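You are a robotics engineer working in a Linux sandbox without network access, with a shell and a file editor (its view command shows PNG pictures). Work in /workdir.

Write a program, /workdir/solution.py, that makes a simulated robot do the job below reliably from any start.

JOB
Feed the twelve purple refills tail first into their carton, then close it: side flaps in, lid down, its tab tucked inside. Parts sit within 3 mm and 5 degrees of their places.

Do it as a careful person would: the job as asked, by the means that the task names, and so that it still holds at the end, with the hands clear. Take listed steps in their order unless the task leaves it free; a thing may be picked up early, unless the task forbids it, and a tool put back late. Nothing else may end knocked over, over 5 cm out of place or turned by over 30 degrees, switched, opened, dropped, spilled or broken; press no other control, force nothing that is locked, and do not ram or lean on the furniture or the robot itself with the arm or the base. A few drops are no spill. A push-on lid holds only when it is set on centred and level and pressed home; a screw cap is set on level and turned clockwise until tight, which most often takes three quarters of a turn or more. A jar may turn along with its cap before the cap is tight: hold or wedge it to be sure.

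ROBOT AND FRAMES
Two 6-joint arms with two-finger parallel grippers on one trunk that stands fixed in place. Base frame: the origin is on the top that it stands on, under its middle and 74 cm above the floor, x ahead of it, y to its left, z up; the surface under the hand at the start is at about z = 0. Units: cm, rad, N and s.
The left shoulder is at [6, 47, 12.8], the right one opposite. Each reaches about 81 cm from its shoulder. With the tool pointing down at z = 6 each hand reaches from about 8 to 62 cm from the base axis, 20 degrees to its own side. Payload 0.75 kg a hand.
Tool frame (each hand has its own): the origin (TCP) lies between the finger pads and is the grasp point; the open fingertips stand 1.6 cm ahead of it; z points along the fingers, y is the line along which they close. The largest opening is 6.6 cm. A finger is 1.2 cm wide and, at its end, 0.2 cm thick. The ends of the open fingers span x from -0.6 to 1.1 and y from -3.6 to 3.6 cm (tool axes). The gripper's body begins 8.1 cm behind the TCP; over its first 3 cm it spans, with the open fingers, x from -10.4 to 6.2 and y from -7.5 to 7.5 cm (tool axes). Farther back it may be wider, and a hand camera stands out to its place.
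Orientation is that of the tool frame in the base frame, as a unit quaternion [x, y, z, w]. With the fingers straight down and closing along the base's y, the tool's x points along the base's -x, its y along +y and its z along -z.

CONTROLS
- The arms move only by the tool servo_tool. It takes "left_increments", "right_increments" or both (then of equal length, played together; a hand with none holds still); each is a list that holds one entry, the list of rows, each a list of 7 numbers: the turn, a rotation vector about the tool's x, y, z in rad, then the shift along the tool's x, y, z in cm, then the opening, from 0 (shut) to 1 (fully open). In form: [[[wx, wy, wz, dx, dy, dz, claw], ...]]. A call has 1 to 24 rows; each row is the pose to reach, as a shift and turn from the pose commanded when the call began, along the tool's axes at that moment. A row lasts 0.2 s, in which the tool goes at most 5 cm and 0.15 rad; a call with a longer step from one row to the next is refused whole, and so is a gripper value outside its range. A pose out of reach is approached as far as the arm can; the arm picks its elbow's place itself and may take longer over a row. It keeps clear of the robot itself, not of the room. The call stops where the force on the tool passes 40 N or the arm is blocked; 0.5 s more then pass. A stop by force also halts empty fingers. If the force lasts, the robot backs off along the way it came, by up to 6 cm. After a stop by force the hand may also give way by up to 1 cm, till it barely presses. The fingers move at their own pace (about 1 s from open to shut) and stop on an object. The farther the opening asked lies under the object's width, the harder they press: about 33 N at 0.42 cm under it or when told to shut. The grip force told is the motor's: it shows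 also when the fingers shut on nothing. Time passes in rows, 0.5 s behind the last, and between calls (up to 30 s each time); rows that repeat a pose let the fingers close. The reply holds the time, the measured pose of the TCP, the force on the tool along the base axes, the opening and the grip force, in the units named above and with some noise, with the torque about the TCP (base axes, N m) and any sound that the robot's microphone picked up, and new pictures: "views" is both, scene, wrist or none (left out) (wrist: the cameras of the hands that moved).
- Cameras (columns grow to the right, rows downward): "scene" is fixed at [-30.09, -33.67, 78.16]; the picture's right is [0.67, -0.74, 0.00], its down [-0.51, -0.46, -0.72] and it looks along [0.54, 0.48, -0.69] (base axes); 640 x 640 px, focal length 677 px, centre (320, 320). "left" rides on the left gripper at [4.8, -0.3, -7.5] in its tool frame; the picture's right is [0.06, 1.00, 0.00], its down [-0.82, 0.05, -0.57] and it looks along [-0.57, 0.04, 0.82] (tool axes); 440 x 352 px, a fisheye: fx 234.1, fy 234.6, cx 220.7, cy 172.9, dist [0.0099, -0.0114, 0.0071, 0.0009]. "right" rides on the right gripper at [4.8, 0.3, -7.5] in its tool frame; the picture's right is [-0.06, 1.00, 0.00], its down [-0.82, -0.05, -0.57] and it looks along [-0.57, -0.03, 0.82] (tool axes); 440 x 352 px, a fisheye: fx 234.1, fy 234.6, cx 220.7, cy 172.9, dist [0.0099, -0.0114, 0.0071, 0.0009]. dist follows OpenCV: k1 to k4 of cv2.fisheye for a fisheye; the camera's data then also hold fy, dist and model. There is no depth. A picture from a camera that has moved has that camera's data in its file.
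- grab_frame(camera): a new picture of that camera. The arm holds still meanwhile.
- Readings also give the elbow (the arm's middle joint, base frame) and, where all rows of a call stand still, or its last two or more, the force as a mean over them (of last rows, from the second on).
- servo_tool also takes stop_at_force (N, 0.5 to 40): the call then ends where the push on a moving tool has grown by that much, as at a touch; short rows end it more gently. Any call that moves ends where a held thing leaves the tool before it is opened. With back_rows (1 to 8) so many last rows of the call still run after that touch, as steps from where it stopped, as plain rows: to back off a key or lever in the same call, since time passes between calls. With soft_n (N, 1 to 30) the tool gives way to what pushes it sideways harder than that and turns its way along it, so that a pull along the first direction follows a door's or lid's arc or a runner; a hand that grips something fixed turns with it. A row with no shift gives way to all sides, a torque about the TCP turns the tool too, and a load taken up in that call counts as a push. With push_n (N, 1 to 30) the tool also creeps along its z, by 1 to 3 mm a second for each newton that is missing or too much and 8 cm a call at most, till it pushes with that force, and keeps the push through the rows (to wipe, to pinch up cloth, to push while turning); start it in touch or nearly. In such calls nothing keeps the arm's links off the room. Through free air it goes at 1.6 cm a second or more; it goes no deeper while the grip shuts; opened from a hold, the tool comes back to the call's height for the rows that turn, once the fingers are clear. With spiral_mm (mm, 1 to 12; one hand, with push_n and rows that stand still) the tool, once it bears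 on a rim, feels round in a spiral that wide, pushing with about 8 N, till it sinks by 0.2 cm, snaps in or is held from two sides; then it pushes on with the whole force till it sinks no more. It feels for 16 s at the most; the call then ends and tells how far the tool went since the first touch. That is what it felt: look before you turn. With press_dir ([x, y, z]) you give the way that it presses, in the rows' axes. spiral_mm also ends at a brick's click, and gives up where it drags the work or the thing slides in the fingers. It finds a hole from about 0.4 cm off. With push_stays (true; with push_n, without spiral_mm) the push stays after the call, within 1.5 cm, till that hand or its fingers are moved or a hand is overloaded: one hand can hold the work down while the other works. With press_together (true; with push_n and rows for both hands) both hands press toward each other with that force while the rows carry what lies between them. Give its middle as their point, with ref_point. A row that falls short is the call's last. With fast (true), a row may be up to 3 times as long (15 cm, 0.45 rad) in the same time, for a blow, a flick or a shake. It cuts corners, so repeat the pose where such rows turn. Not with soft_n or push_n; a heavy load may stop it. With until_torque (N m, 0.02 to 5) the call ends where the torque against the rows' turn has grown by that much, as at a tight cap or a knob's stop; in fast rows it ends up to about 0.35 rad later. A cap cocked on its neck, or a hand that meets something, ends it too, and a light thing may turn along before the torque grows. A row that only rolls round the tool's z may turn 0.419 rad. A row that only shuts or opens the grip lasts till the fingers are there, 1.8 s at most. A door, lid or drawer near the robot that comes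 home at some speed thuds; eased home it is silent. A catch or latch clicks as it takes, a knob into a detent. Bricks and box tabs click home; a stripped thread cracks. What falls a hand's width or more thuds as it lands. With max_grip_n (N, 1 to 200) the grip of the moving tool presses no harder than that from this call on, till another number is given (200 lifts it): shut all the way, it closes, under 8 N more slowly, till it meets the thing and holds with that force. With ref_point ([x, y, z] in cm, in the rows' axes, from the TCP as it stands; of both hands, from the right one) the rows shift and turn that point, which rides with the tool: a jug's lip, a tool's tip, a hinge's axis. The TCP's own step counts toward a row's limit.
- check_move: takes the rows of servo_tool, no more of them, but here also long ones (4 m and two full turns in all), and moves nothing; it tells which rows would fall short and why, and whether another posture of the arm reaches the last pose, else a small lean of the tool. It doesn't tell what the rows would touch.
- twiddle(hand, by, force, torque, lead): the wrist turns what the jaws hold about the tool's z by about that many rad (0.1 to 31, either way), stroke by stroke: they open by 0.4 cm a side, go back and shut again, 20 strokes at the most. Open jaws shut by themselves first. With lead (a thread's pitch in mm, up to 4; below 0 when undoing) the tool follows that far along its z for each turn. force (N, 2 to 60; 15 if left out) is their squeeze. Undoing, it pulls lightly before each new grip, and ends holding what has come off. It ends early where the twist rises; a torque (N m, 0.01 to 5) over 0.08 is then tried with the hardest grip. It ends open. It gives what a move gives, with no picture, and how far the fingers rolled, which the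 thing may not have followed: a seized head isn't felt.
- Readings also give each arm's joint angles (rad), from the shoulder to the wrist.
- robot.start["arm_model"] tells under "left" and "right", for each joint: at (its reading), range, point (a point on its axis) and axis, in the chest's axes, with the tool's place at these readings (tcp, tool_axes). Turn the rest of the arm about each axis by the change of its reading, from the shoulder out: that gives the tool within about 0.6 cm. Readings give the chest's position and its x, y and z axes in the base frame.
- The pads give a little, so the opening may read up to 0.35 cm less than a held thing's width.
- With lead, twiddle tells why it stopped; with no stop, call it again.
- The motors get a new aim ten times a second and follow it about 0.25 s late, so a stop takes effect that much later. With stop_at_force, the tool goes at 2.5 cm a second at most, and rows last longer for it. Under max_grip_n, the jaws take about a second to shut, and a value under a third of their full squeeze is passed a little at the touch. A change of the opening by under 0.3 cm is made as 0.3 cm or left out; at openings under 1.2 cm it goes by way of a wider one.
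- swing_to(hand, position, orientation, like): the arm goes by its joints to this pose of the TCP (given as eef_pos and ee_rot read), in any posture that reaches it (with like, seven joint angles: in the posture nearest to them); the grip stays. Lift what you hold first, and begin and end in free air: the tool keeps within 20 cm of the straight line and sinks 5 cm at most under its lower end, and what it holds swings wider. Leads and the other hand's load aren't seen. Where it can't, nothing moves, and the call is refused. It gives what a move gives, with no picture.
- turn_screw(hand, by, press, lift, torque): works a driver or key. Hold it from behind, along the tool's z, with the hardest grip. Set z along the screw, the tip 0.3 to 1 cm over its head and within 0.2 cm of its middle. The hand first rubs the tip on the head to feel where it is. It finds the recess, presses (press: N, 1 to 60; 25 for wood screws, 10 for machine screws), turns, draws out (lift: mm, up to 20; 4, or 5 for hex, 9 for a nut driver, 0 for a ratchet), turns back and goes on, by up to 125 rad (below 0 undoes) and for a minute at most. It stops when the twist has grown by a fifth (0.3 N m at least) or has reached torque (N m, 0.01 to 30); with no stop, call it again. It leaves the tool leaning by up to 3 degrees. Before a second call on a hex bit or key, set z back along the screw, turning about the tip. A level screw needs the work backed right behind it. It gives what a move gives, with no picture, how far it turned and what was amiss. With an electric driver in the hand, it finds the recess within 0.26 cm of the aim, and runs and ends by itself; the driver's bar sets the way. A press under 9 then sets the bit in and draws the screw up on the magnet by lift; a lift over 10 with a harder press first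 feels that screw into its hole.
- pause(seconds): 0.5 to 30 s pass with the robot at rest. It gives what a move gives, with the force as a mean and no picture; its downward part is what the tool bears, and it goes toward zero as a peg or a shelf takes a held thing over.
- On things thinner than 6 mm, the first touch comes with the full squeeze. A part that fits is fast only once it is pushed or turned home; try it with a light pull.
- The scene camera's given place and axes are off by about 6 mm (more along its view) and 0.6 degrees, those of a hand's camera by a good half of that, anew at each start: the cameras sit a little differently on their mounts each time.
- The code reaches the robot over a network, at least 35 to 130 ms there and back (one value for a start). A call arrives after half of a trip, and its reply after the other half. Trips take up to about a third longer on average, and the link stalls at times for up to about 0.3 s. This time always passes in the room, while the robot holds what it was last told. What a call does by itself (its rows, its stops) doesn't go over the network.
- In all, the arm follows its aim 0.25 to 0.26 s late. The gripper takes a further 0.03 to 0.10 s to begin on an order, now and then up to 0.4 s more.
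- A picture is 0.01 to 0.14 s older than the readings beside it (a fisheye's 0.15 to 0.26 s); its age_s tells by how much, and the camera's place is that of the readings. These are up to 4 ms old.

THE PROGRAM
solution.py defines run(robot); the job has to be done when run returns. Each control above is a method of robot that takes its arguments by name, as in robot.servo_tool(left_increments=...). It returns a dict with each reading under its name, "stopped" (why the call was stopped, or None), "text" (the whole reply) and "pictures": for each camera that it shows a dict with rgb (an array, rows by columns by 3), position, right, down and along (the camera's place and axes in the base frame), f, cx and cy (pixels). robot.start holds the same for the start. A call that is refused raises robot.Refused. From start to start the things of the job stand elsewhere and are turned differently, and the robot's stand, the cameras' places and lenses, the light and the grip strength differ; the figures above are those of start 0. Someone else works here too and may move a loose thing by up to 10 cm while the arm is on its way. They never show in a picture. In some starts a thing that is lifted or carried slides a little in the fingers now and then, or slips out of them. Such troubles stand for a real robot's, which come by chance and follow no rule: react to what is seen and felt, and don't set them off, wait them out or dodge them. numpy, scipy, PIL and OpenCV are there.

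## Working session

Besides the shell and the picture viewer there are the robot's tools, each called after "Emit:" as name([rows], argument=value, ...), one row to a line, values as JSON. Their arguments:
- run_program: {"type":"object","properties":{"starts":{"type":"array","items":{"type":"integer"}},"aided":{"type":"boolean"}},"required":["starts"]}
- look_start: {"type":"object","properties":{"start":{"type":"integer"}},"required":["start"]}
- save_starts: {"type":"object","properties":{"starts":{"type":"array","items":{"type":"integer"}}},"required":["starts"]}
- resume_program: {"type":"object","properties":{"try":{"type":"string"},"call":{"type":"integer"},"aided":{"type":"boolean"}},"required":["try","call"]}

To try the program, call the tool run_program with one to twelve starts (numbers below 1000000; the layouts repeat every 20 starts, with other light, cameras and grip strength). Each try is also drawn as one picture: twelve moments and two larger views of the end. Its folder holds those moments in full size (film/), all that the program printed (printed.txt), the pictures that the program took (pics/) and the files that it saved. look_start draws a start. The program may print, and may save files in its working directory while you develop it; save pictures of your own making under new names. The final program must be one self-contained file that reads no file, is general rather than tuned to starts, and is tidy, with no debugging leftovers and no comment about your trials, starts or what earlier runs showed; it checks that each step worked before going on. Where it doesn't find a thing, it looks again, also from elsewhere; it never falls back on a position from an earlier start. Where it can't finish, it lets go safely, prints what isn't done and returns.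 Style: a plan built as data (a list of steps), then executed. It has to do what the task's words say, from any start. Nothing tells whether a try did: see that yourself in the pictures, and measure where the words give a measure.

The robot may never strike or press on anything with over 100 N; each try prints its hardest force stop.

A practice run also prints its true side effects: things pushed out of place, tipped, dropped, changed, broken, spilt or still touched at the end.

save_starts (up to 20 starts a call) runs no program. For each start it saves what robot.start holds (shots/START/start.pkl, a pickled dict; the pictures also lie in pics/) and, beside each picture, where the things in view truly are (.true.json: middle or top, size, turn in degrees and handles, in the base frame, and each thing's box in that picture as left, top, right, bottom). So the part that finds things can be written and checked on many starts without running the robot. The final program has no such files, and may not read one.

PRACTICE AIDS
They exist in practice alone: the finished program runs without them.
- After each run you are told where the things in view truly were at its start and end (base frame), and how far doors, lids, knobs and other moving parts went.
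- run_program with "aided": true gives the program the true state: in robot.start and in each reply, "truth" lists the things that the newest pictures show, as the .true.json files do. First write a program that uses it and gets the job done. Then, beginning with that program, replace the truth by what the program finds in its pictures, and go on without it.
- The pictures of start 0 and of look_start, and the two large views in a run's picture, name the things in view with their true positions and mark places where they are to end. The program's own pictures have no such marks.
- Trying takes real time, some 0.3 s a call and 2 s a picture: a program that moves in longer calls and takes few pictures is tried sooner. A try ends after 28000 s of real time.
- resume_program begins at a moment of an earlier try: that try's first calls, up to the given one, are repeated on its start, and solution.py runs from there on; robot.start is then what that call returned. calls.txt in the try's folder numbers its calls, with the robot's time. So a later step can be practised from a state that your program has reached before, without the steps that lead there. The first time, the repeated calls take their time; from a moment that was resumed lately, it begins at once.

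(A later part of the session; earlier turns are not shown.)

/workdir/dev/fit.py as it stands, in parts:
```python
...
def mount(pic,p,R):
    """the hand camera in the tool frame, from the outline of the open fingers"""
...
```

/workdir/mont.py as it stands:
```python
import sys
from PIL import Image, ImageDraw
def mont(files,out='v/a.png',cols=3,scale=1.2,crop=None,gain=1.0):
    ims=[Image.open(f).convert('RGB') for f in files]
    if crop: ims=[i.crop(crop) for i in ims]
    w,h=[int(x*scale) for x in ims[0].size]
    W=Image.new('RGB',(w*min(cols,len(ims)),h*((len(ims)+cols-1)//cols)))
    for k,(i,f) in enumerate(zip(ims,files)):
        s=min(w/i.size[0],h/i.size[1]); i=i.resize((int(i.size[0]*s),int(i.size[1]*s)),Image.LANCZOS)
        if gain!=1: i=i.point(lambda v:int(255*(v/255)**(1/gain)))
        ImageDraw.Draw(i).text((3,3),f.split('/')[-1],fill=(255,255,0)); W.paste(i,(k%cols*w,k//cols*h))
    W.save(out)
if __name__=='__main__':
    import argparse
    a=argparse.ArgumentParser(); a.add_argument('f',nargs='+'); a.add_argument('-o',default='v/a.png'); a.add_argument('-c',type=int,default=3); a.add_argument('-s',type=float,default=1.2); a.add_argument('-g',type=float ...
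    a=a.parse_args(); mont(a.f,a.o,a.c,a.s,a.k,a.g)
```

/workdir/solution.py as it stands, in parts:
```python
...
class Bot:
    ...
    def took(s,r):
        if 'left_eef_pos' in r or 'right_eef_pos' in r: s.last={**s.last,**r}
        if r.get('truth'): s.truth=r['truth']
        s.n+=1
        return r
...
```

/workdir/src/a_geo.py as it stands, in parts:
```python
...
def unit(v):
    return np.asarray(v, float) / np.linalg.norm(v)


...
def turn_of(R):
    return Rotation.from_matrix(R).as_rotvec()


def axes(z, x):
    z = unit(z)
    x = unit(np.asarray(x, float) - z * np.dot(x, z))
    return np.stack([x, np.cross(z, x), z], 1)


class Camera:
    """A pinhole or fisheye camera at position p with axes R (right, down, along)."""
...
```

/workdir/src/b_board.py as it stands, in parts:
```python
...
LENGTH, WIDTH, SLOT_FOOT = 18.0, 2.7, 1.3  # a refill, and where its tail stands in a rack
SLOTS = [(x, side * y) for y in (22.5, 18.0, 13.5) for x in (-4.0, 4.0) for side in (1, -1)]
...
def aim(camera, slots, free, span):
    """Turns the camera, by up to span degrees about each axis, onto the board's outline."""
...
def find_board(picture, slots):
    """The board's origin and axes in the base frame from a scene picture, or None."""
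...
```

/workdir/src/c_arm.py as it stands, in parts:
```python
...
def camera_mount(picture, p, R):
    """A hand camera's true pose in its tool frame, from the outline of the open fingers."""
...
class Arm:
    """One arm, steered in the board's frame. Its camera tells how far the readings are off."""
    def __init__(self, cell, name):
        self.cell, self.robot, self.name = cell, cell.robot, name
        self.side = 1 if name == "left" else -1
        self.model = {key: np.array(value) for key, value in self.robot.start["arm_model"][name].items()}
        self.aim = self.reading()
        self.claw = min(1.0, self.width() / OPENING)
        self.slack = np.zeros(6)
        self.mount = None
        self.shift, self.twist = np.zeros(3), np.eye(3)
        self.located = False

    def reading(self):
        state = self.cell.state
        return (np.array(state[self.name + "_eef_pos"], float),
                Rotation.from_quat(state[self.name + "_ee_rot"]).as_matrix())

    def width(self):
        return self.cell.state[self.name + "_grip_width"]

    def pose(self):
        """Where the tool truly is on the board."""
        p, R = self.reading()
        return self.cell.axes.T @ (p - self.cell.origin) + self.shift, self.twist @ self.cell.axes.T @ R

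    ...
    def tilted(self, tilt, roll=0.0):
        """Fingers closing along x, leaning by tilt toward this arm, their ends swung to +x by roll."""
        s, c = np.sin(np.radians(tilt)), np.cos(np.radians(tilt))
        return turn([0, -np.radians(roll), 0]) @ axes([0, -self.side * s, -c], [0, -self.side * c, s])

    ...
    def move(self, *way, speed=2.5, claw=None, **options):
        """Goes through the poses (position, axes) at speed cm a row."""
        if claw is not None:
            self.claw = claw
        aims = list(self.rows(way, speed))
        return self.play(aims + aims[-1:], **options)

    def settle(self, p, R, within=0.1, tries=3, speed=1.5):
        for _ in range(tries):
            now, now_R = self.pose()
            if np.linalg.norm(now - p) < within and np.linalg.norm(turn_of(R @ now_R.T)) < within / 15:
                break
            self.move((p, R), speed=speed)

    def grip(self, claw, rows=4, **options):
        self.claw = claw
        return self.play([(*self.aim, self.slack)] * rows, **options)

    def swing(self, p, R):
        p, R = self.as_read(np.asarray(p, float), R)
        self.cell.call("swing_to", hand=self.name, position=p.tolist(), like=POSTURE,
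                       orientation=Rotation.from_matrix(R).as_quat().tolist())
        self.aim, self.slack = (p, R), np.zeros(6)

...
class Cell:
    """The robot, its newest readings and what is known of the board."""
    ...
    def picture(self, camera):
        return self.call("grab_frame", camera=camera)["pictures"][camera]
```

```bash
cd /workdir/src && cat > z_dbg.py <<'E'

# ---- development hooks
import pickle
np.set_printoptions(precision=2,suppress=True,linewidth=170)
class D: n=0; truth=None; O=None; log=[]; cell=None; seen={}; loud=True
_call=Cell.call
def call(self,control,**a):
    r=_call(self,control,**a); D.n+=1; D.cell=self
    if D.O is None and self.robot.start.get('truth'):
        D.O=np.array([18.8,0.5,0])
        for t in self.robot.start['truth']:
            if t['name'].endswith('lid'): D.O=np.array([18.8,t['pivot'][1],0])
    if r.get('truth') and control=='grab_frame': D.truth=r['truth']
    if r.get('stopped'): print(f'[{D.n}] STOPPED',r['stopped'])
    if control!='grab_frame':
        for w in ('hear','sound','click','thud'):
            if w in r['text']: print(f'[{D.n}] SOUND',[l for l in r['text'].split('\n') if w in l]); break
    return r
Cell.call=call
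def keep(arm,cam,tag):
    pickle.dump(dict(rgb=cam.rgb,p=cam.p,R=cam.R,f=cam.f,c=cam.c,k=cam.k,arm=arm.name,pose=arm.pose(),mount=(arm.mount.p,arm.mount.R),truth=D.truth,O=D.O,slots=list(arm.cell.slots),
        poses={h:a.pose() for h,a in arm.cell.arms.items()},state={k:v for k,v in arm.cell.state.items() if k not in('pictures','arm_model','text','truth')}),open(f'{D.n:04d}_{arm.name[0]}_{tag}.pkl','wb'))
_locate=Arm.locate
def locate(self,*a,**k):
    import sys; tag=sys._getframe(1).f_code.co_name
    p0,R0=self.pose(); cam=_locate(self,*a,**k); p,R=self.pose()
    if D.loud or cam is None: print(f'[{D.n}] {self.name[0]} {tag}','LOST' if cam is None else '',p,'jump',p-p0,np.degrees(turn_of(R@R0.T)).round(1),'m',round(getattr(self,'match',0),2))
    if cam is not None: keep(self,cam,tag)
    return cam
Arm.locate=locate
def tr(what='pr',tag=''):
    if D.truth is None: return
    parts={};ref=[]
    for t in D.truth:
        c=np.array(t['centre'])-D.O
        if 'now' in t: parts[t['name'][18:]]=t['now']; parts.update({'hinge':(np.array(t['pivot'])-D.O).round(1).tolist()} if t['name'].endswith('lid') else {})
        elif 'carton' in t['name']: parts['carton']=(c.round(1).tolist(),t['yaw'],t['tilt'])
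        elif not any(np.linalg.norm(c-[x,y,10.3])<.25 for x,y in SLOTS): ref.append((round(c[0],1),round(c[1],1),round(c[2],1),t['tilt']))
    print(f'[{D.n}]   {tag}',dict(sorted(parts.items())) if 'p' in what else '',' '.join('(%g %g %g|%g)'%r for r in sorted(ref,key=lambda r:(r[1]>0,-r[0]))) if 'r' in what else '')
def state_of(cell):
    print('STATE',D.n,repr(dict(origin=cell.origin.tolist(),axes=cell.axes.tolist(),slots=cell.slots,O=None if D.O is None else D.O.tolist(),n=D.n,arms={h:dict(aim=[a.aim[0].tolist(),a.aim[1].tolist()],claw=a.claw,slack=a.slack.tolist(),shift=a.shift.tolist(),twist=a.twist.tolist(),mount=[a.mount.p.tolist(),a.mount.R.tolist(),a.mount.f.tolist(),a.mount.c.tolist(),a.mount.k.tolist()],model={k:v.tolist() for k,v in a.model.items()}) for h,a in cell.arms.items()})),file=open(f'state_{D.n}.txt','w'))
def restore(robot,S):
    robot.start.setdefault('arm_model',{h:S['arms'][h]['model'] for h in S['arms']})
    if 'left_eef_pos' not in robot.start: robot.start.update(robot.pause(seconds=.5))
    cell=Cell(robot); cell.origin=np.array(S['origin']); cell.axes=np.array(S['axes']); cell.slots=S['slots']; D.n=S['n']; D.O=None if S['O'] is None else np.array(S['O'])
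    for h,a in cell.arms.items():
        s=S['arms'][h]; a.aim=tuple(map(np.array,s['aim'])); a.claw=s['claw']; a.slack,a.shift,a.twist=(np.array(s[k]) for k in('slack','shift','twist')); a.located=True
        m=Camera.__new__(Camera); m.p,m.R,m.f,m.c,m.k=map(np.array,s['mount']); m.rgb=np.zeros((352,440,3),np.uint8); a.mount=m
    return cell
def begin(robot):
    cell=Cell(robot); cell.origin,cell.axes=find_board(robot.start['pictures']['scene'],SLOTS)
    for h,a in cell.arms.items(): a.mount=camera_mount(robot.start['pictures'][h],*a.reading())
    for h,a in cell.arms.items():
        p,R=a.pose(); a.move(([8,a.side*max(22,abs(p[1])),33],R))
    for h,a in cell.arms.items():
        a.swing([0,20*a.side,30],a.tilted(40)); a.locate(); a.settle([0,20*a.side,30],a.tilted(40),.3); a.locate()
    return cell
E
cat > e5.py <<'E'
def run(robot):
    cell=begin(robot); L,Rr=cell.arms.values()
    L.grip(0,6); print('empty',L.width(),cell.state['left_gripper_force']); L.grip(1,5)
    for i,(sx,sy) in enumerate(SLOTS):
        a,o=(L,Rr) if sy>0 else (Rr,L); sg=a.side; R=a.tilted(40); k=i//2
        print('--- refill',i)
        g=np.array([sx,sy+.5*sg,19.0])
        a.move(([sx,sy,27],R),(g+[0,0,3.2],R),claw=.4); a.locate(); a.settle(g+[0,0,3.2],R,.2)
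        a.move((g,R),speed=1.2); a.locate(); a.settle(g,R); p,Rt=a.pose(); print('   err',p-g,np.degrees(turn_of(Rt@R.T)))
        a.grip(0,5); p,Rt=a.pose(); print('   w',a.width())
        foot=Rt.T@(np.array([sx,sy,SLOT_FOOT])-p); foot[1]=0; up=Rt.T@[0,0,1.]; up[1]=0; up=unit(up)
        cell.slots.remove((sx,sy))
        def held(f,lean=0):
            Q=axes([np.sin(np.radians(lean)),0,np.cos(np.radians(lean))],[0,1,0])@axes(up,R.T@[0,1,0]).T
            return np.array(f,float)-Q@foot,Q
        def say(tag):
            p,Rt=a.pose(); print('   ',tag,'pred',p+Rt@(foot+9*up),'lean',np.degrees(Rt@up)[:2],'w',a.width()); tr('r')
        o.move(([0,-11*sg,27],o.tilted(60)),claw=1)
        a.move((p+[0,0,6],Rt),speed=1.2)
        xe=[-.2,-.4,-.6,-.9,-1.2,-1.5][k]; xf=1.5-.6*k; y=-1.3*sg
        a.move(held([sx,sy,23.5]),held([-.5,6*sg,23.5]),held([xe,y*.6,23]))
        a.locate(); a.settle(*held([xe,y*.6,21]),.15); a.locate(); a.settle(*held([xe,y*.6,21]),.1); say('over'); o.locate(); tr('r')
        a.move(held([xe,y*.6,18]),held([xe,y,12]),held([xe,y,5]),speed=1.5); a.locate()
        a.settle(*held([xf,y,3.8]),.1,speed=.5); a.locate(); a.settle(*held([xf,y,3.8]),.1,speed=.5);  say('down'); o.locate(); tr('r')
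        a.grip(.12,4); p,Rt=a.pose(); a.move((p+[0,0,2.5],Rt),speed=1); a.move(([0,0,26],R),claw=1); a.locate(); tr()
        a.move(([0,12*sg,28],R)); o.move(([0,-15*sg,28],o.tilted(40)))
    state_of(cell)
E
cat > ../mk.sh <<'E'
#!/bin/sh
cd /workdir/src; cat "$@" > ../solution.py
E
../mk.sh a_geo.py b_board.py c_arm.py z_dbg.py e5.py
```

```text
(no output)
```

Emit:
run_program(starts=[0], aided=true)

```text
start 0: the program ran to its end; ended at 569 s after 446 calls; force stops 16, the hardest at 40 N; side effects: none; picture: runs/008_start0/film.png
truly, at the start (base frame, cm): purple ink refill middle [14.8, 14.0, 10.3], turned 180.0 degrees; purple ink refill middle [22.8, 14.0, 10.3], turned 180.0 degrees; purple ink refill middle [14.8, 18.5, 10.3], turned 180.0 degrees; purple ink refill middle [22.8, 18.5, 10.3], turned 180.0 degrees; purple ink refill middle [14.8, 23.0, 10.3], turned 180.0 degrees; purple ink refill middle [22.8, 23.0, 10.3], turned 180.0 degrees; purple ink refill middle [14.8, -13.0, 10.3], turned 180.0 degrees; purple ink refill middle [22.8, -13.0, 10.3], turned 180.0 degrees; purple ink refill middle [14.8, -17.5, 10.3], turned 180.0 degrees; purple ink refill middle [22.8, -17.5, 10.3], turned 180.0 degrees; purple ink refill middle [14.8, -22.0, 10.3], turned 180.0 degrees; purple ink refill middle [22.8, -22.0, 10.3], turned 180.0 degrees; purple ink carton tuck tab middle [23.4, 0.5, 24.1], turned to 12.0 degrees (shut 100.0, open 0.0); purple ink carton lid middle [22.0, 0.5, 21.7], turned to 122.0 degrees (shut 0.0, open 150.0); purple ink carton right flap middle [19.0, -2.7, 21.0], turned to 118.0 degrees (shut 0.0, open 140.0); purple ink carton left flap middle [19.0, 3.6, 21.1], turned to 112.0 degrees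 (shut 0.0, open 140.0)
truly, at the end (base frame, cm): purple ink refill middle [8.4, 0.7, 0.9], turned -93.0 degrees; purple ink refill middle [18.1, 15.7, 2.3], turned 86.0 degrees; purple ink refill middle [17.5, -4.1, 10.4], turned 2.0 degrees; purple ink refill middle [6.3, -0.7, 0.2], turned -76.0 degrees; purple ink refill middle [18.8, -3.8, 10.4], turned -12.0 degrees; purple ink refill middle [18.1, -4.0, 10.4], turned -2.0 degrees; purple ink refill middle [14.3, -16.4, 10.3], turned 180.0 degrees; purple ink refill middle [22.3, -16.5, 10.3], turned 0.0 degrees; purple ink refill middle [17.2, -1.7, 10.5], turned -1.0 degrees; purple ink refill middle [22.3, -20.9, 10.3], turned 0.0 degrees; purple ink refill middle [18.5, -2.1, 10.4], turned 5.0 degrees; purple ink refill middle [17.8, -1.7, 10.4], turned -3.0 degrees; purple ink carton tuck tab middle [22.4, -2.9, 24.4], turned to 11.9 degrees (shut 100.0, open 0.0); purple ink carton right flap middle [18.5, -6.1, 21.0], turned to 121.9 degrees (shut 0.0, open 140.0); purple ink carton lid middle [21.4, -2.9, 21.8], turned to 114.9 degrees (shut 0.0, open 150.0); purple ink carton left flap middle [18.5, 0.4, 21.0], turned to 124.3 degrees (shut 0.0, open 140.0)
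truly, parts that move: purple ink carton tuck tab turns from 100 (shut) to 0 (open) degrees: 12 at the start, 11.9 to 12 on the way, 11.9 at the end; purple ink carton lid turns from 0 (shut) to 150 (open) degrees: 122 at the start, 114.9 to 123.1 on the way, 114.9 at the end; purple ink carton right flap turns from 0 (shut) to 140 (open) degrees: 118 at the start, 118 to 140.3 on the way, 121.9 at the end; purple ink carton left flap turns from 0 (shut) to 140 (open) degrees: 112 at the start, 112 to 124.3 on the way, 124.3 at the end
0.] [-0.  0. -0.] m 1.0
[405]    {'hinge': [2.1, -1.1, 20.2], 'left flap': 120.5, 'lid': 117.3, 'right flap': 140.3, 'tuck tab': 11.9} (0.6 -1.4 10.5|98) (0 -2.8 29.9|84) (-0.2 -1.7 10.4|99) (-0.8 -1.7 10.4|98) (-12.4 -1.1 0.2|0) (0.2 0.2 10.6|100) (-0.4 0.6 10.6|99) (-1.1 0.7 10.6|97) (-9 2.4 1|169)
[406] SOUND ['heard: thud, thud']
--- refill 11
[409] r run LOST [  2.73 -15.75  22.19] jump [0. 0. 0.] [ 0.  0. -0.] m 0.87
[414] r run LOST [  3.32 -14.83  19.  ] jump [0. 0. 0.] [-0.  0. -0.] m 0.87
   err [ 0.12 -0.09 -0.01] [-0.36 -0.17 -0.15]
   w 0.0
[422] r run LOST [ 8.33 -8.14 44.6 ] jump [0. 0. 0.] [0. 0. 0.] m 0.87
[426] r run LOST [ 4.5  -4.05 43.31] jump [0. 0. 0.] [-0.  0.  0.] m 0.87
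    over pred [ 2.78 -2.39 22.24] lean [0.03 0.95] w 0.0
[429]     (3.5 -17 10.3|90) (3.5 -21.4 10.3|90) (0 -4.3 10.4|99) (-0.3 -2.6 10.4|99) (-0.7 -4.5 10.4|99) (-1 -2.2 10.4|98) (-1.3 -4.6 10.4|98) (-1.6 -2.2 10.5|97) (-4.5 -16.9 10.3|90) (-12.5 -1.2 0.2|0) (-0.7 15.2 2.3|90) (-10.4 0.2 0.9|170)
[430] l run LOST [ 0.07 10.92 27.18] jump [0. 0. 0.] [ 0.  0. -0.] m 1.0
[430]     (3.5 -17 10.3|90) (3.5 -21.4 10.3|90) (0 -4.3 10.4|99) (-0.3 -2.6 10.4|99) (-0.7 -4.5 10.4|99) (-1 -2.2 10.4|98) (-1.3 -4.6 10.4|98) (-1.6 -2.2 10.5|97) (-4.5 -16.9 10.3|90) (-12.5 -1.2 0.2|0) (-0.7 15.2 2.3|90) (-10.4 0.2 0.9|170)
[432] r run LOST [-5.57 -3.52 30.93] jump [0. 0. 0.] [-0.  0.  0.] m 0.87
[436] r run LOST [-0.87  1.46 29.11] jump [0. 0. 0.] [-0.  0. -0.] m 0.87
    down pred [-0.95  1.25  6.93] lean [-1.94  0.36] w 0.0
[439]     (3.5 -17 10.3|90) (3.5 -21.4 10.3|90) (0 -4.3 10.4|99) (-0.3 -2.6 10.4|99) (-0.7 -4.5 10.4|99) (-1 -2.2 10.4|98) (-1.3 -4.6 10.4|98) (-1.6 -2.2 10.5|97) (-4.5 -16.9 10.3|90) (-12.5 -1.2 0.2|0) (-0.7 15.2 2.3|90) (-10.4 0.2 0.9|170)
[440] l run LOST [ 0.08 11.03 27.15] jump [0. 0. 0.] [ 0.  0. -0.] m 1.0
[440]     (3.5 -17 10.3|90) (3.5 -21.4 10.3|90) (0 -4.3 10.4|99) (-0.3 -2.6 10.4|99) (-0.7 -4.5 10.4|99) (-1 -2.2 10.4|98) (-1.3 -4.6 10.4|98) (-1.6 -2.2 10.5|97) (-4.5 -16.9 10.3|90) (-12.5 -1.2 0.2|0) (-0.7 15.2 2.3|90) (-10.4 0.2 0.9|170)
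[444] r run LOST [-1.27 -1.07 26.89] jump [0. 0. 0.] [-0.  0.  0.] m 0.87
[444]    {'hinge': [1.6, -3.4, 20.1], 'left flap': 124.3, 'lid': 114.9, 'right flap': 121.9, 'tuck tab': 11.9} (3.5 -17 10.3|90) (3.5 -21.4 10.3|90) (0 -4.3 10.4|99) (-0.3 -2.6 10.4|99) (-0.7 -4.5 10.4|99) (-1 -2.2 10.4|98) (-1.3 -4.6 10.4|98) (-1.6 -2.2 10.5|97) (-4.5 -16.9 10.3|90) (-12.5 -1.2 0.2|0) (-0.7 15.2 2.3|90) (-10.4 0.2 0.9|170)
```

```bash
cd /workdir; head -135 runs/008_start0/printed.txt | cut -c1-190
```

```text
[4] l begin  [ 1.23 19.66 28.63] jump [ 1.1  -0.36 -0.86] [ 2.9 -4.4 -2.4] m 0.89
[6] l begin  [-0.19 19.97 30.  ] jump [-0.   -0.02 -0.12] [-0.2  0.2  1. ] m 0.96
[8] r begin  [  0.56 -20.14  29.53] jump [ 0.56 -0.13  0.08] [ 0.2 -1.9 -1.3] m 0.96
[10] r begin  [ -0.04 -20.1   29.55] jump [ 0.03 -0.06 -0.18] [ 0.3  0.2 -0.6] m 0.93
empty 0.0 25.6
--- refill 0
[14] l run  [-4.13 23.13 22.46] jump [-0.06  0.05  0.1 ] [ 0.1 -0.3 -0.8] m 0.99
[18] l run  [-4.19 22.99 18.97] jump [-0.14  0.05 -0.03] [ 0.  -0.  -0.6] m 1.0
   err [ 0.02  0.12 -0.11] [ 0.53 -0.08  0.07]
   w 0.07
[26] l run  [ 0.06 -1.08 41.04] jump [-0.35 -0.62  0.48] [-1.8 -0.2  2.2] m 0.75
[29] l run  [ 0.03 -0.31 38.69] jump [ 0.17 -0.05 -0.07] [ 0.  -0.  -0.1] m 0.89
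    over pred [ 0.08 -0.9  29.96] lean [-0.41  0.23] w 0.07
[32]     (0.2 -0.8 29.8|90)
[33] r run  [ -0.19 -11.03  26.64] jump [-0.26 -0.02 -0.03] [-0.2  0.5  0.5] m 0.95
[33]     (0.2 -0.9 29.9|90)
[35] l run  [-0.88 -0.14 22.9 ] jump [-0.22  0.13 -0.17] [ 0.3 -0.3 -2.4] m 0.92
[39] l run  [ 1.4  -0.65 21.39] jump [-0.14  0.17 -0.09] [-0.1  0.   0.2] m 1.0
    down pred [ 1.49 -1.33 12.8 ] lean [0.13 0.15] w 0.07
[42]     (1.5 -1.3 12.7|90)
[43] r run  [ -0.23 -11.04  26.52] jump [ 0.01  0.01 -0.03] [ 0.1 -0.1  0.1] m 0.91
[43]     (1.5 -1.3 12.9|90)
[47] l run  [ 0.19 -0.27 26.28] jump [ 0.16 -0.13  0.11] [0.  0.1 0.4] m 0.97
[47]    {'hinge': [2.0, 0.0, 20.1], 'left flap': 112.0, 'lid': 123.1, 'right flap': 118.0, 'tuck tab': 12.0} (1.8 -1 10.5|88)
--- refill 1
[51] r run  [ -4.12 -22.74  22.88] jump [0.08 0.16 0.2 ] [ 0.1 -0.6 -0.1] m 0.99
[55] r run  [ -4.   -22.86  18.96] jump [ 0.    0.01 -0.04] [-0.2 -0.1  0.1] m 1.0
   err [-0.05 -0.03  0.21] [ 0.45  0.28 -0.07]
   w 0.07
[63] r run  [-0.54  0.64 40.97] jump [-0.49  0.04  0.36] [ 1.3  0.5 -0.8] m 0.76
[66] r run  [ 0.18  0.29 38.95] jump [0.32 0.16 0.05] [-0.1  0.3  0.3] m 0.91
    over pred [-0.19  0.71 29.94] lean [0.04 0.2 ] w 0.07
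[67]     (1.8 -1 10.5|88) (0.2 0.9 29.8|90)
[68] l run  [-0.07 11.22 26.75] jump [-0.16  0.19 -0.46] [1.1 0.3 0.2] m 0.94
[68]     (1.8 -1 10.5|88) (-0.2 0.8 29.8|90)
[70] r run  [-0.61  0.28 22.84] jump [-0.   -0.05 -0.29] [ 0.3 -0.3  1. ] m 0.9
[73] r run  [ 1.49  0.73 21.75] jump [-0.07 -0.03  0.02] [-0.2 -0.1 -0.3] m 1.0
    down pred [ 1.48  1.42 12.91] lean [ 0.03 -0.34] w 0.07
[76]     (1.9 -0.9 10.5|89) (1.5 1.4 12.9|90)
[77] l run  [-0.07 11.28 26.72] jump [0.   0.02 0.  ] [ 0.  -0.   0.1] m 0.94
[77]     (1.9 -0.9 10.5|90) (1.5 1.4 13|90)
[81] r run  [-0.06  0.11 26.17] jump [0.02 0.07 0.09] [-0.1 -0.  -0.1] m 0.94
[81]    {'hinge': [2.0, 0.0, 20.1], 'left flap': 112.0, 'lid': 122.8, 'right flap': 118.0, 'tuck tab': 12.0} (1.9 -1 10.5|90) (1.5 1.3 10.5|90)
--- refill 2
[85] l run  [ 4.08 23.13 22.66] jump [0.33 0.27 0.  ] [ 1.5  1.2 -0.1] m 1.0
[88] l run  [ 3.81 23.01 18.81] jump [-0.12  0.02  0.01] [-0.   0.1 -0.6] m 0.99
   err [ 0.09 -0.04  0.32] [-0.39 -1.03 -0.03]
   w 0.07
[96] l run  [ 0.17 -1.71 41.06] jump [ 0.13 -0.98  0.7 ] [-2.6 -1.3  2.9] m 0.75
[99] l run  [-0.51 -0.17 38.85] jump [-0.05  0.21 -0.11] [-0.  -0.3 -0.5] m 0.88
    over pred [-0.29 -0.57 29.87] lean [-0.2  -0.58] w 0.07
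[102]     (1.9 -1 10.5|90) (-0.3 -0.5 29.7|90) (1.5 1.3 10.5|90)
[103] r run  [  0.24 -11.37  26.64] jump [ 0.07 -0.35 -0.35] [-1.1  0.3 -0.3] m 0.97
[103]     (1.9 -1 10.5|90) (-0.1 -0.6 29.8|90) (1.5 1.3 10.5|90)
[105] l run  [-0.65 -0.45 22.92] jump [-0.21  0.28 -0.2 ] [ 0.  -0.2 -2.3] m 0.93
[108] l run  [ 0.85 -0.9  21.83] jump [-0.07  0.06  0.02] [-0.   0.1  0. ] m 0.99
    down pred [ 0.85 -1.3  12.81] lean [ 0.02 -0.02] w 0.07
[108]     (1.9 -1.1 10.5|90) (0.9 -1.4 12.8|90) (1.5 1.2 10.5|90)
[109] r run  [  0.27 -11.41  26.65] jump [ 0.03 -0.01  0.01] [0.1 0.1 0. ] m 0.98
[109]     (1.9 -1.2 10.5|90) (0.9 -1.4 12.8|90) (1.5 1.2 10.5|90)
[113] l run  [ 0.35 -0.16 26.11] jump [ 0.14 -0.08  0.07] [ 0.2 -0.1  0.7] m 0.98
[113]    {'hinge': [2.0, -0.1, 20.1], 'left flap': 112.0, 'lid': 122.6, 'right flap': 118.0, 'tuck tab': 12.0} (1.9 -1.1 10.5|90) (0.9 -1.1 10.5|90) (1.4 1.2 10.5|90)
--- refill 3
[117] r run  [  3.95 -22.97  22.69] jump [ 0.22 -0.04 -0.11] [-0.9 -0.2 -0. ] m 0.99
[121] r run  [  4.03 -22.98  19.08] jump [-0.04  0.   -0.04] [-0.2 -0.2  0.2] m 0.99
   err [ 0.02 -0.01 -0.05] [-0.04 -0.03  0.01]
   w 0.1
[128] r run  [-0.71  1.19 40.72] jump [-0.51  0.38  0.72] [ 2.3  0.2 -0.9] m 0.78
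[132] r run  [-0.1   0.41 38.48] jump [ 0.41  0.23 -0.09] [-0.3  0.2  0.4] m 0.89
    over pred [-0.44  0.63 30.04] lean [-0.09  0.27] w 0.1
[135]     (1.9 -1.1 10.5|90) (0.9 -1.1 10.5|90) (1.4 1.2 10.5|90) (-0.3 0.7 29.7|89)
[136] l run  [-0.21 11.39 26.65] jump [-0.17  0.13 -0.48] [1.2 0.3 0. ] m 0.95
[136]     (1.9 -1.1 10.5|90) (0.9 -1.1 10.5|90) (1.4 1.2 10.5|90) (-0.5 0.5 30|90)
[138] r run  [-0.56  0.46 22.54] jump [-0.16 -0.07 -0.11] [-0.  -0.4  1. ] m 0.96
[141] r run  [ 0.86  0.55 21.29] jump [-0.08 -0.18 -0.06] [ 0.2 -0.  -0.2] m 1.0
    down pred [ 0.94  1.3  12.83] lean [ 0.19 -0.02] w 0.1
[143]     (1.9 -1 10.5|90) (1.3 -1.1 10.5|89) (1.7 1.3 10.5|89) (0.8 1.1 12.7|90)
[144] l run  [-0.18 11.44 26.63] jump [0.01 0.02 0.02] [-0.1  0.   0.1] m 0.93
[144]     (1.9 -1 10.5|90) (1.3 -1 10.5|89) (1.7 1.4 10.5|89) (0.9 1.4 12.8|90)
[148] r run  [-0.05  0.06 26.09] jump [ 0.07  0.   -0.  ] [-0.1  0.  -0.1] m 0.93
[148]    {'hinge': [2.0, 0.0, 20.1], 'left flap': 112.0, 'lid': 122.4, 'right flap': 118.0, 'tuck tab': 12.0} (1.9 -1 10.5|90) (1.3 -1.1 10.5|89) (1.7 1.3 10.5|89) (1 1.1 10.5|88)
--- refill 4
[152] l run  [-3.53 18.63 22.95] jump [0.57 0.2  0.32] [-0.5 -0.1 -0.1] m 0.99
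[157] l run  [-4.11 18.44 19.06] jump [-0.04  0.01  0.07] [-0.  -0.2 -0.3] m 1.0
   err [0.03 0.02 0.15] [-0.33 -0.86 -0.15]
   w 0.07
[165] l run  [-0.81 -1.68 40.63] jump [-0.35 -0.55  0.19] [-1.2  0.1  2.2] m 0.74
[169] l run  [-0.56 -0.29 38.88] jump [0.11 0.04 0.03] [ 0.1  0.  -0.2] m 0.88
    over pred [-0.75 -1.03 29.81] lean [0.2  0.27] w 0.07
[172]     (1.9 -1 10.5|90) (1.3 -1.1 10.5|89) (-0.4 -0.7 29.8|90) (1.7 1.3 10.5|89) (1 1.1 10.5|88)
[173] r run  [  0.16 -11.41  26.67] jump [ 0.11 -0.32 -0.31] [-1.1  0.4 -0.3] m 0.95
[173]     (1.9 -1 10.5|90) (1.3 -1.1 10.5|89) (-0.6 -1 29.7|90) (1.7 1.3 10.5|89) (1 1.1 10.5|88)
[175] l run  [-1.03 -0.18 23.43] jump [-0.15  0.21 -0.19] [ 0.1 -0.2 -2.3] m 0.83
[179] l run  [ 0.09 -0.98 21.8 ] jump [-0.14 -0.08 -0.  ] [0.2 0.  0.1] m 0.96
    down pred [ 0.36 -1.3  12.83] lean [ 0.05 -0.18] w 0.07
[180]     (1.9 -1.1 10.5|90) (1.1 -1.2 10.5|90) (0.1 -1.3 12.8|90) (1.5 1.2 10.5|90) (0.7 1 10.5|90)
[181] r run  [  0.16 -11.47  26.65] jump [-0.03 -0.02  0.  ] [ 0.1  0.  -0. ] m 0.94
[181]     (1.9 -1.1 10.5|90) (1.1 -1.2 10.5|90) (0.4 -1.2 12.9|90) (1.5 1.2 10.5|90) (0.8 1 10.5|90)
[185] l run  [ 0.14  0.06 25.99] jump [0.13 0.1  0.02] [ 0.1 -0.1  0.4] m 0.94
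[185]    {'hinge': [2.0, -0.1, 20.1], 'left flap': 112.0, 'lid': 122.2, 'right flap': 118.0, 'tuck tab': 12.0} (1.9 -1.1 10.5|90) (1.1 -1.2 10.5|90) (0.4 -1.3 10.5|90) (1.5 1.2 10.5|90) (0.8
--- refill 5
[189] r run  [ -3.97 -18.19  22.9 ] jump [0.11 0.28 0.27] [ 0.6 -0.4  0.1] m 1.0
[192] r run  [ -4.11 -18.46  18.96] jump [-0.06  0.04 -0.05] [-0.2 -0.   0.2] m 0.99
   err [0.01 0.03 0.27] [ 0.59 -0.21 -0.33]
   w 0.07
[200] r run  [-0.15  1.39 40.64] jump [0.03 0.26 0.31] [ 0.6  0.7 -0.9] m 0.79
[204] r run  [-0.53  0.21 39.12] jump [-0.01 -0.01 -0.06] [-0.1 -0.1  0.2] m 0.88
    over pred [-0.33  0.95 29.95] lean [-0.33 -0.18] w 0.07
[207]     (1.9 -1.1 10.5|90) (1.1 -1.2 10.5|90) (0.4 -1.3 10.5|90) (1.5 1.2 10.5|90) (0.8 1 10.5|90) (-0.5 0.5 30|91)
[208] l run  [-0.01 11.17 26.68] jump [-0.22  0.16 -0.42] [1.  0.4 0.1] m 0.96
[208]     (1.9 -1.1 10.5|90) (1.1 -1.2 10.5|90) (0.4 -1.3 10.5|90) (1.5 1.2 10.5|90) (0.8 1 10.5|90) (-0.4 0.8 29.9|90)
[210] r run  [-1.24  0.11 23.26] jump [-0.11 -0.21 -0.11] [ 0.2 -0.3  0.9] m 1.0
[214] r run  [ 0.26  0.97 21.72] jump [-0.11  0.08 -0.05] [-0.1 -0.1 -0.2] m 0.95
    down pred [ 0.45  1.41 12.88] lean [-0.23 -0.2 ] w 0.07
[217]     (1.9 -1 10.5|90) (1.3 -1 10.5|90) (0.7 -1.2 10.5|90) (1.7 1.4 10.5|90) (1 1.1 10.5|90) (0.3 1.4 12.7|90)
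[218] l run  [ 0.01 11.34 26.69] jump [0.01 0.13 0.02] [-0.1 -0.  -0.1] m 0.96
[218]     (1.9 -1 10.5|90) (1.3 -1 10.5|90) (0.7 -1.2 10.5|90) (1.7 1.4 10.5|90) (1 1.2 10.5|90) (0.4 1.4 13|90)
[222] r run  [-0.02  0.01 25.91] jump [ 0.1  -0.07 -0.14] [ 0.1 -0.1 -0.2] m 0.94
[222]    {'hinge': [2.1, 0.1, 20.1], 'left flap': 112.0, 'lid': 121.9, 'right flap': 118.1, 'tuck tab': 12.0} (1.9 -1 10.5|90) (1.3 -1.1 10.5|90) (0.7 -1.2 10.5|90) (1.7 1.3 10.5|90) (1 1.1 
--- refill 6
[226] l run  [ 4.34 19.26 22.62] jump [ 0.32  0.87 -0.08] [-0.1  0.7 -0.3] m 0.98
[230] l run  [ 3.79 18.22 19.24] jump [-0.18 -0.19  0.06] [-1.2 -0.  -0.7] m 1.0
   err [-0.07  0.05  0.  ] [-0.02 -0.04  0.07]
   w 0.07
[237] l run LOST [-0.31 -0.93 40.58] jump [0. 0. 0.] [ 0.  0. -0.] m 1.0
[241] l run LOST [-0.74 -0.29 38.9 ] jump [0. 0. 0.] [-0.  0. -0.] m 1.0
    over pred [-0.73  0.08 29.9 ] lean [ 0.32 -5.7 ] w 0.07
[244]     (1.9 -1 10.5|90) (1.3 -1.1 10.5|90) (0.7 -1.2 10.5|90) (-0.2 -2.7 30.6|91) (1.7 1.3 10.5|90) (1 1.1 10.5|90) (0.3 1 10.5|90)
[245] r run  [  0.17 -11.2   26.54] jump [ 0.08 -0.22 -0.63] [-1.2  0.2 -0.1] m 0.97
[245]     (1.9 -1 10.5|90) (1.3 -1.1 10.5|90) (0.7 -1.2 10.5|90) (-0.1 -2.6 30.6|91) (1.7 1.3 10.5|90) (1 1.1 10.5|90) (0.3 1 10.5|90)
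[246] STOPPED stopped in row 9 (left hand): the force on the tool passed its limit at 40 N (the readings are from after the stop); the commanded pose is now the measured one
[247] l run LOST [-1.45  0.24 37.53] jump [0. 0. 0.] [ 0.  0. -0.] m 1.0
[248] STOPPED stopped in row 18 (left hand): the force on the tool passed its limit at 40 N (the readings are from after the stop); the commanded pose is now the measured one
[249] STOPPED stopped in row 18 (left hand): the force on the tool passed its limit at 40 N (the readings are from after the stop); the commanded pose is now the measured one
[250] STOPPED stopped in row 19 (left hand): the force on the tool passed its limit at 40 N (the readings are from after the stop); the commanded pose is now the measured one
```

```bash
cd /workdir; sed -n '222,252p' runs/008_start0/calls.txt | cut -c1-160; ls runs/008_start0/pics/*.png | awk -F/ '{print $4}' | tr '\n' ' ' | cut -c1-1800
```

```text
222 258.8 s grab_frame
223 260.6 s servo_tool
224 262.2 s servo_tool
225 264.0 s servo_tool
226 264.1 s grab_frame
227 265.1 s servo_tool
228 266.1 s servo_tool
229 267.6 s servo_tool
230 267.7 s grab_frame
231 268.7 s servo_tool
232 269.7 s servo_tool
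233 271.7 s servo_tool
234 273.3 s servo_tool
235 275.1 s servo_tool
236 279.1 s servo_tool
237 279.4 s grab_frame
238 280.6 s servo_tool
239 281.6 s servo_tool
240 282.6 s servo_tool
241 282.7 s grab_frame
242 283.7 s servo_tool
243 284.7 s servo_tool
244 285.7 s servo_tool
245 285.8 s grab_frame
246 288.1 s servo_tool
247 288.3 s grab_frame
248 292.4 s servo_tool
249 296.4 s servo_tool
250 300.8 s servo_tool
251 300.9 s grab_frame
252 305.3 s servo_tool
000_left.png 000_right.png 000_scene.png 005_left.png 007_left.png 009_right.png 011_right.png 016_left.png 021_left.png 031_left.png 035_left.png 039_right.png 042_left.png 046_left.png 051_right.png 056_left.png 061_right.png 065_right.png 075_right.png 079_right.png 081_left.png 084_right.png 087_right.png 092_left.png 097_right.png 102_left.png 105_left.png 115_left.png 118_left.png 122_right.png 125_left.png 128_left.png 129_right.png 134_left.png 138_right.png 143_right.png 151_right.png 155_right.png 160_left.png 162_right.png 166_right.png 169_left.png 173_right.png 178_left.png 183_left.png 193_left.png 197_left.png 201_right.png 203_left.png 208_left.png 210_right.png 214_left.png 219_right.png 222_right.png 231_right.png 235_right.png 239_left.png 242_right.png 246_right.png 250_left.png 254_right.png 259_left.png 263_left.png 271_left.png 275_left.png 279_right.png 281_left.png 286_left.png 292_right.png 296_left.png 301_right.png 306_right.png 311_right.png 315_right.png 320_left.png 322_right.png 326_right.png 330_left.png 334_right.png 339_left.png 342_left.png 350_left.png 353_left.png 354_right.png 356_left.png 360_left.png 366_right.png 370_left.png 374_right.png 379_right.png 387_right.png 391_right.png 395_left.png 397_right.png 402_right.png 406_left.png 410_right.png 414_left.png 417_left.png 426_left.png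 430_left.png 434_right.png 436_left.png 442_left.png 446_right.png 450_left.png 454_right.png 460_right.png 468_right.png 472_right.png 476_left.png 478_right.png 483_right.png 487_left.png 491_right.png 
```

View /workdir/runs/008_start0/film.png

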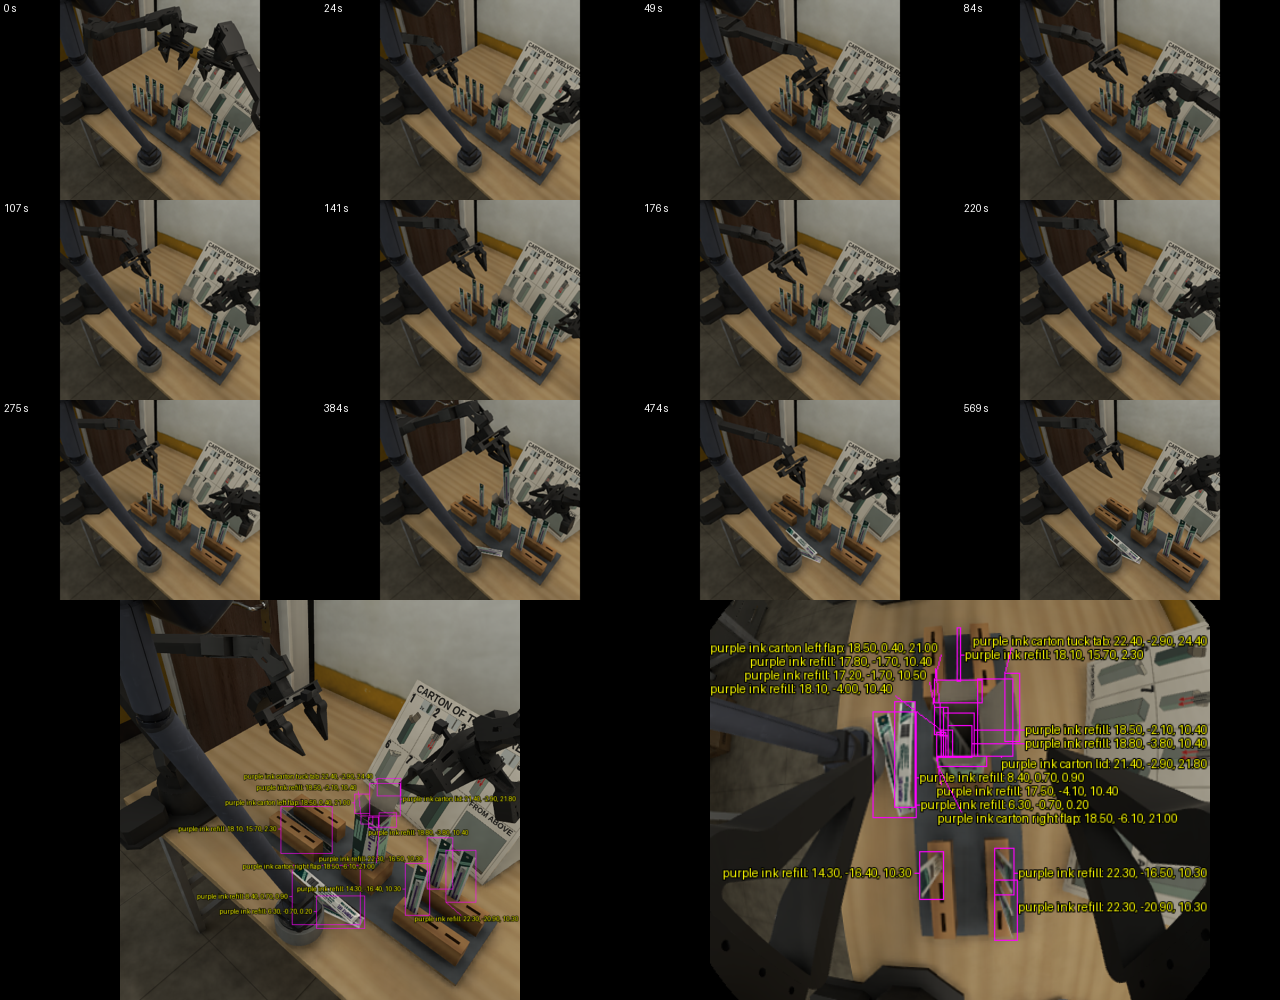

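```bash
cd /workdir; python3 mont.py runs/008_start0/pics/{235_right,239_left,254_right,259_left,263_left,271_left,275_left,279_right}.png -c 4 -s 1.1 -g 1.4; grep -n "" runs/008_start0/printed.txt | sed -n '136,160p' | cut -c1-200
```

```text
136:[251] l run LOST [-1.11 -0.28 36.84] jump [0. 0. 0.] [ 0.  0. -0.] m 1.0
137:[252] STOPPED stopped in row 20 (left hand): the force on the tool passed its limit at 40 N (the readings are from after the stop); the commanded pose is now the measured one
138:[253] STOPPED stopped in row 21 (left hand): the force on the tool passed its limit at 40 N (the readings are from after the stop); the commanded pose is now the measured one
139:    down pred [ 0.18 -2.76 22.06] lean [-1.67  6.61] w 0.3
140:[255]     (2 -1.4 10.5|89) (1.4 -1.4 10.5|89) (0.8 -1.5 10.5|90) (-0.8 -3.2 30.2|94) (1.8 0.9 10.6|90) (1.1 0.8 10.6|90) (-0.8 0.7 10.6|97)
141:[256] r run  [  0.17 -11.46  25.38] jump [ 0.04 -0.26 -1.19] [ 1.4 -0.2 -0. ] m 0.87
142:[256]     (0.6 -1.3 10.4|98) (0 -1.6 10.4|99) (-0.2 -3 29.9|94) (-0.7 -1.6 10.4|98) (0.4 0.7 10.5|99) (-0.3 0.6 10.6|98) (-0.9 0.6 10.6|97)
143:[260] l run LOST [-0.27 -0.02 26.19] jump [0. 0. 0.] [-0.  0. -0.] m 1.0
144:[260]    {'hinge': [2.1, 0.1, 20.1], 'left flap': 112.1, 'lid': 119.9, 'right flap': 140.0, 'tuck tab': 12.0} (0.5 -0.9 10.4|99) (0 -1.1 10.4|99) (-0.7 -1.1 10.4|98) (-2.9 -0.6 29.3|112) (0.3 1.2 
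145:[261] SOUND ['heard: thud']
146:--- refill 7
147:[264] r run LOST [  3.8  -18.35  22.54] jump [0. 0. 0.] [ 0. -0. -0.] m 0.87
148:[269] r run LOST [  3.96 -18.5   19.07] jump [0. 0. 0.] [0. 0. 0.] m 0.87
149:   err [-0.04  0.    0.07] [ 0.01  0.19 -0.18]
150:   w 0.0
151:[274] r run LOST [ 1.18 -8.61 47.7 ] jump [0. 0. 0.] [ 0.  0. -0.] m 0.87
152:[278] r run LOST [ 0.17 -4.67 45.62] jump [0. 0. 0.] [-0.  0. -0.] m 0.87
153:    over pred [ 0.01 -2.57 23.32] lean [-0.6   1.64] w 0.0
154:[281]     (0.5 -0.9 10.4|100) (-0.1 -1.1 10.4|99) (-0.7 -1.1 10.4|98) (-11.8 -0.5 0.7|7) (0.3 1.2 10.4|100) (-0.3 1.2 10.4|99) (-0.9 1.1 10.4|97) (-3.7 13.5 10.3|87)
155:[282] l run LOST [ 0.07 10.96 27.12] jump [0. 0. 0.] [-0.  0. -0.] m 1.0
156:[282]     (0.5 -0.9 10.4|100) (-0.1 -1.1 10.4|99) (-0.7 -1.1 10.4|98) (-11.8 -0.5 0.7|7) (0.3 1.2 10.4|100) (-0.3 1.2 10.4|99) (-0.9 1.1 10.4|97) (-3.7 13.5 10.3|87)
157:[284] r run LOST [-1.7  -0.88 28.48] jump [0. 0. 0.] [ 0.  0. -0.] m 0.87
158:[288] r run LOST [-0.39  0.68 28.19] jump [0. 0. 0.] [-0. -0.  0.] m 0.87
159:    down pred [-0.12  1.57  7.05] lean [-1.03 -0.1 ] w 0.0
160:[291]     (0.5 -0.9 10.4|100) (-0.1 -1.1 10.4|99) (-0.7 -1.1 10.4|98) (-11.8 -0.5 0.7|7) (0.3 1.2 10.4|100) (-0.3 1.2 10.4|99) (-0.9 1.1 10.4|97) (-3.7 13.5 10.3|87)
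```

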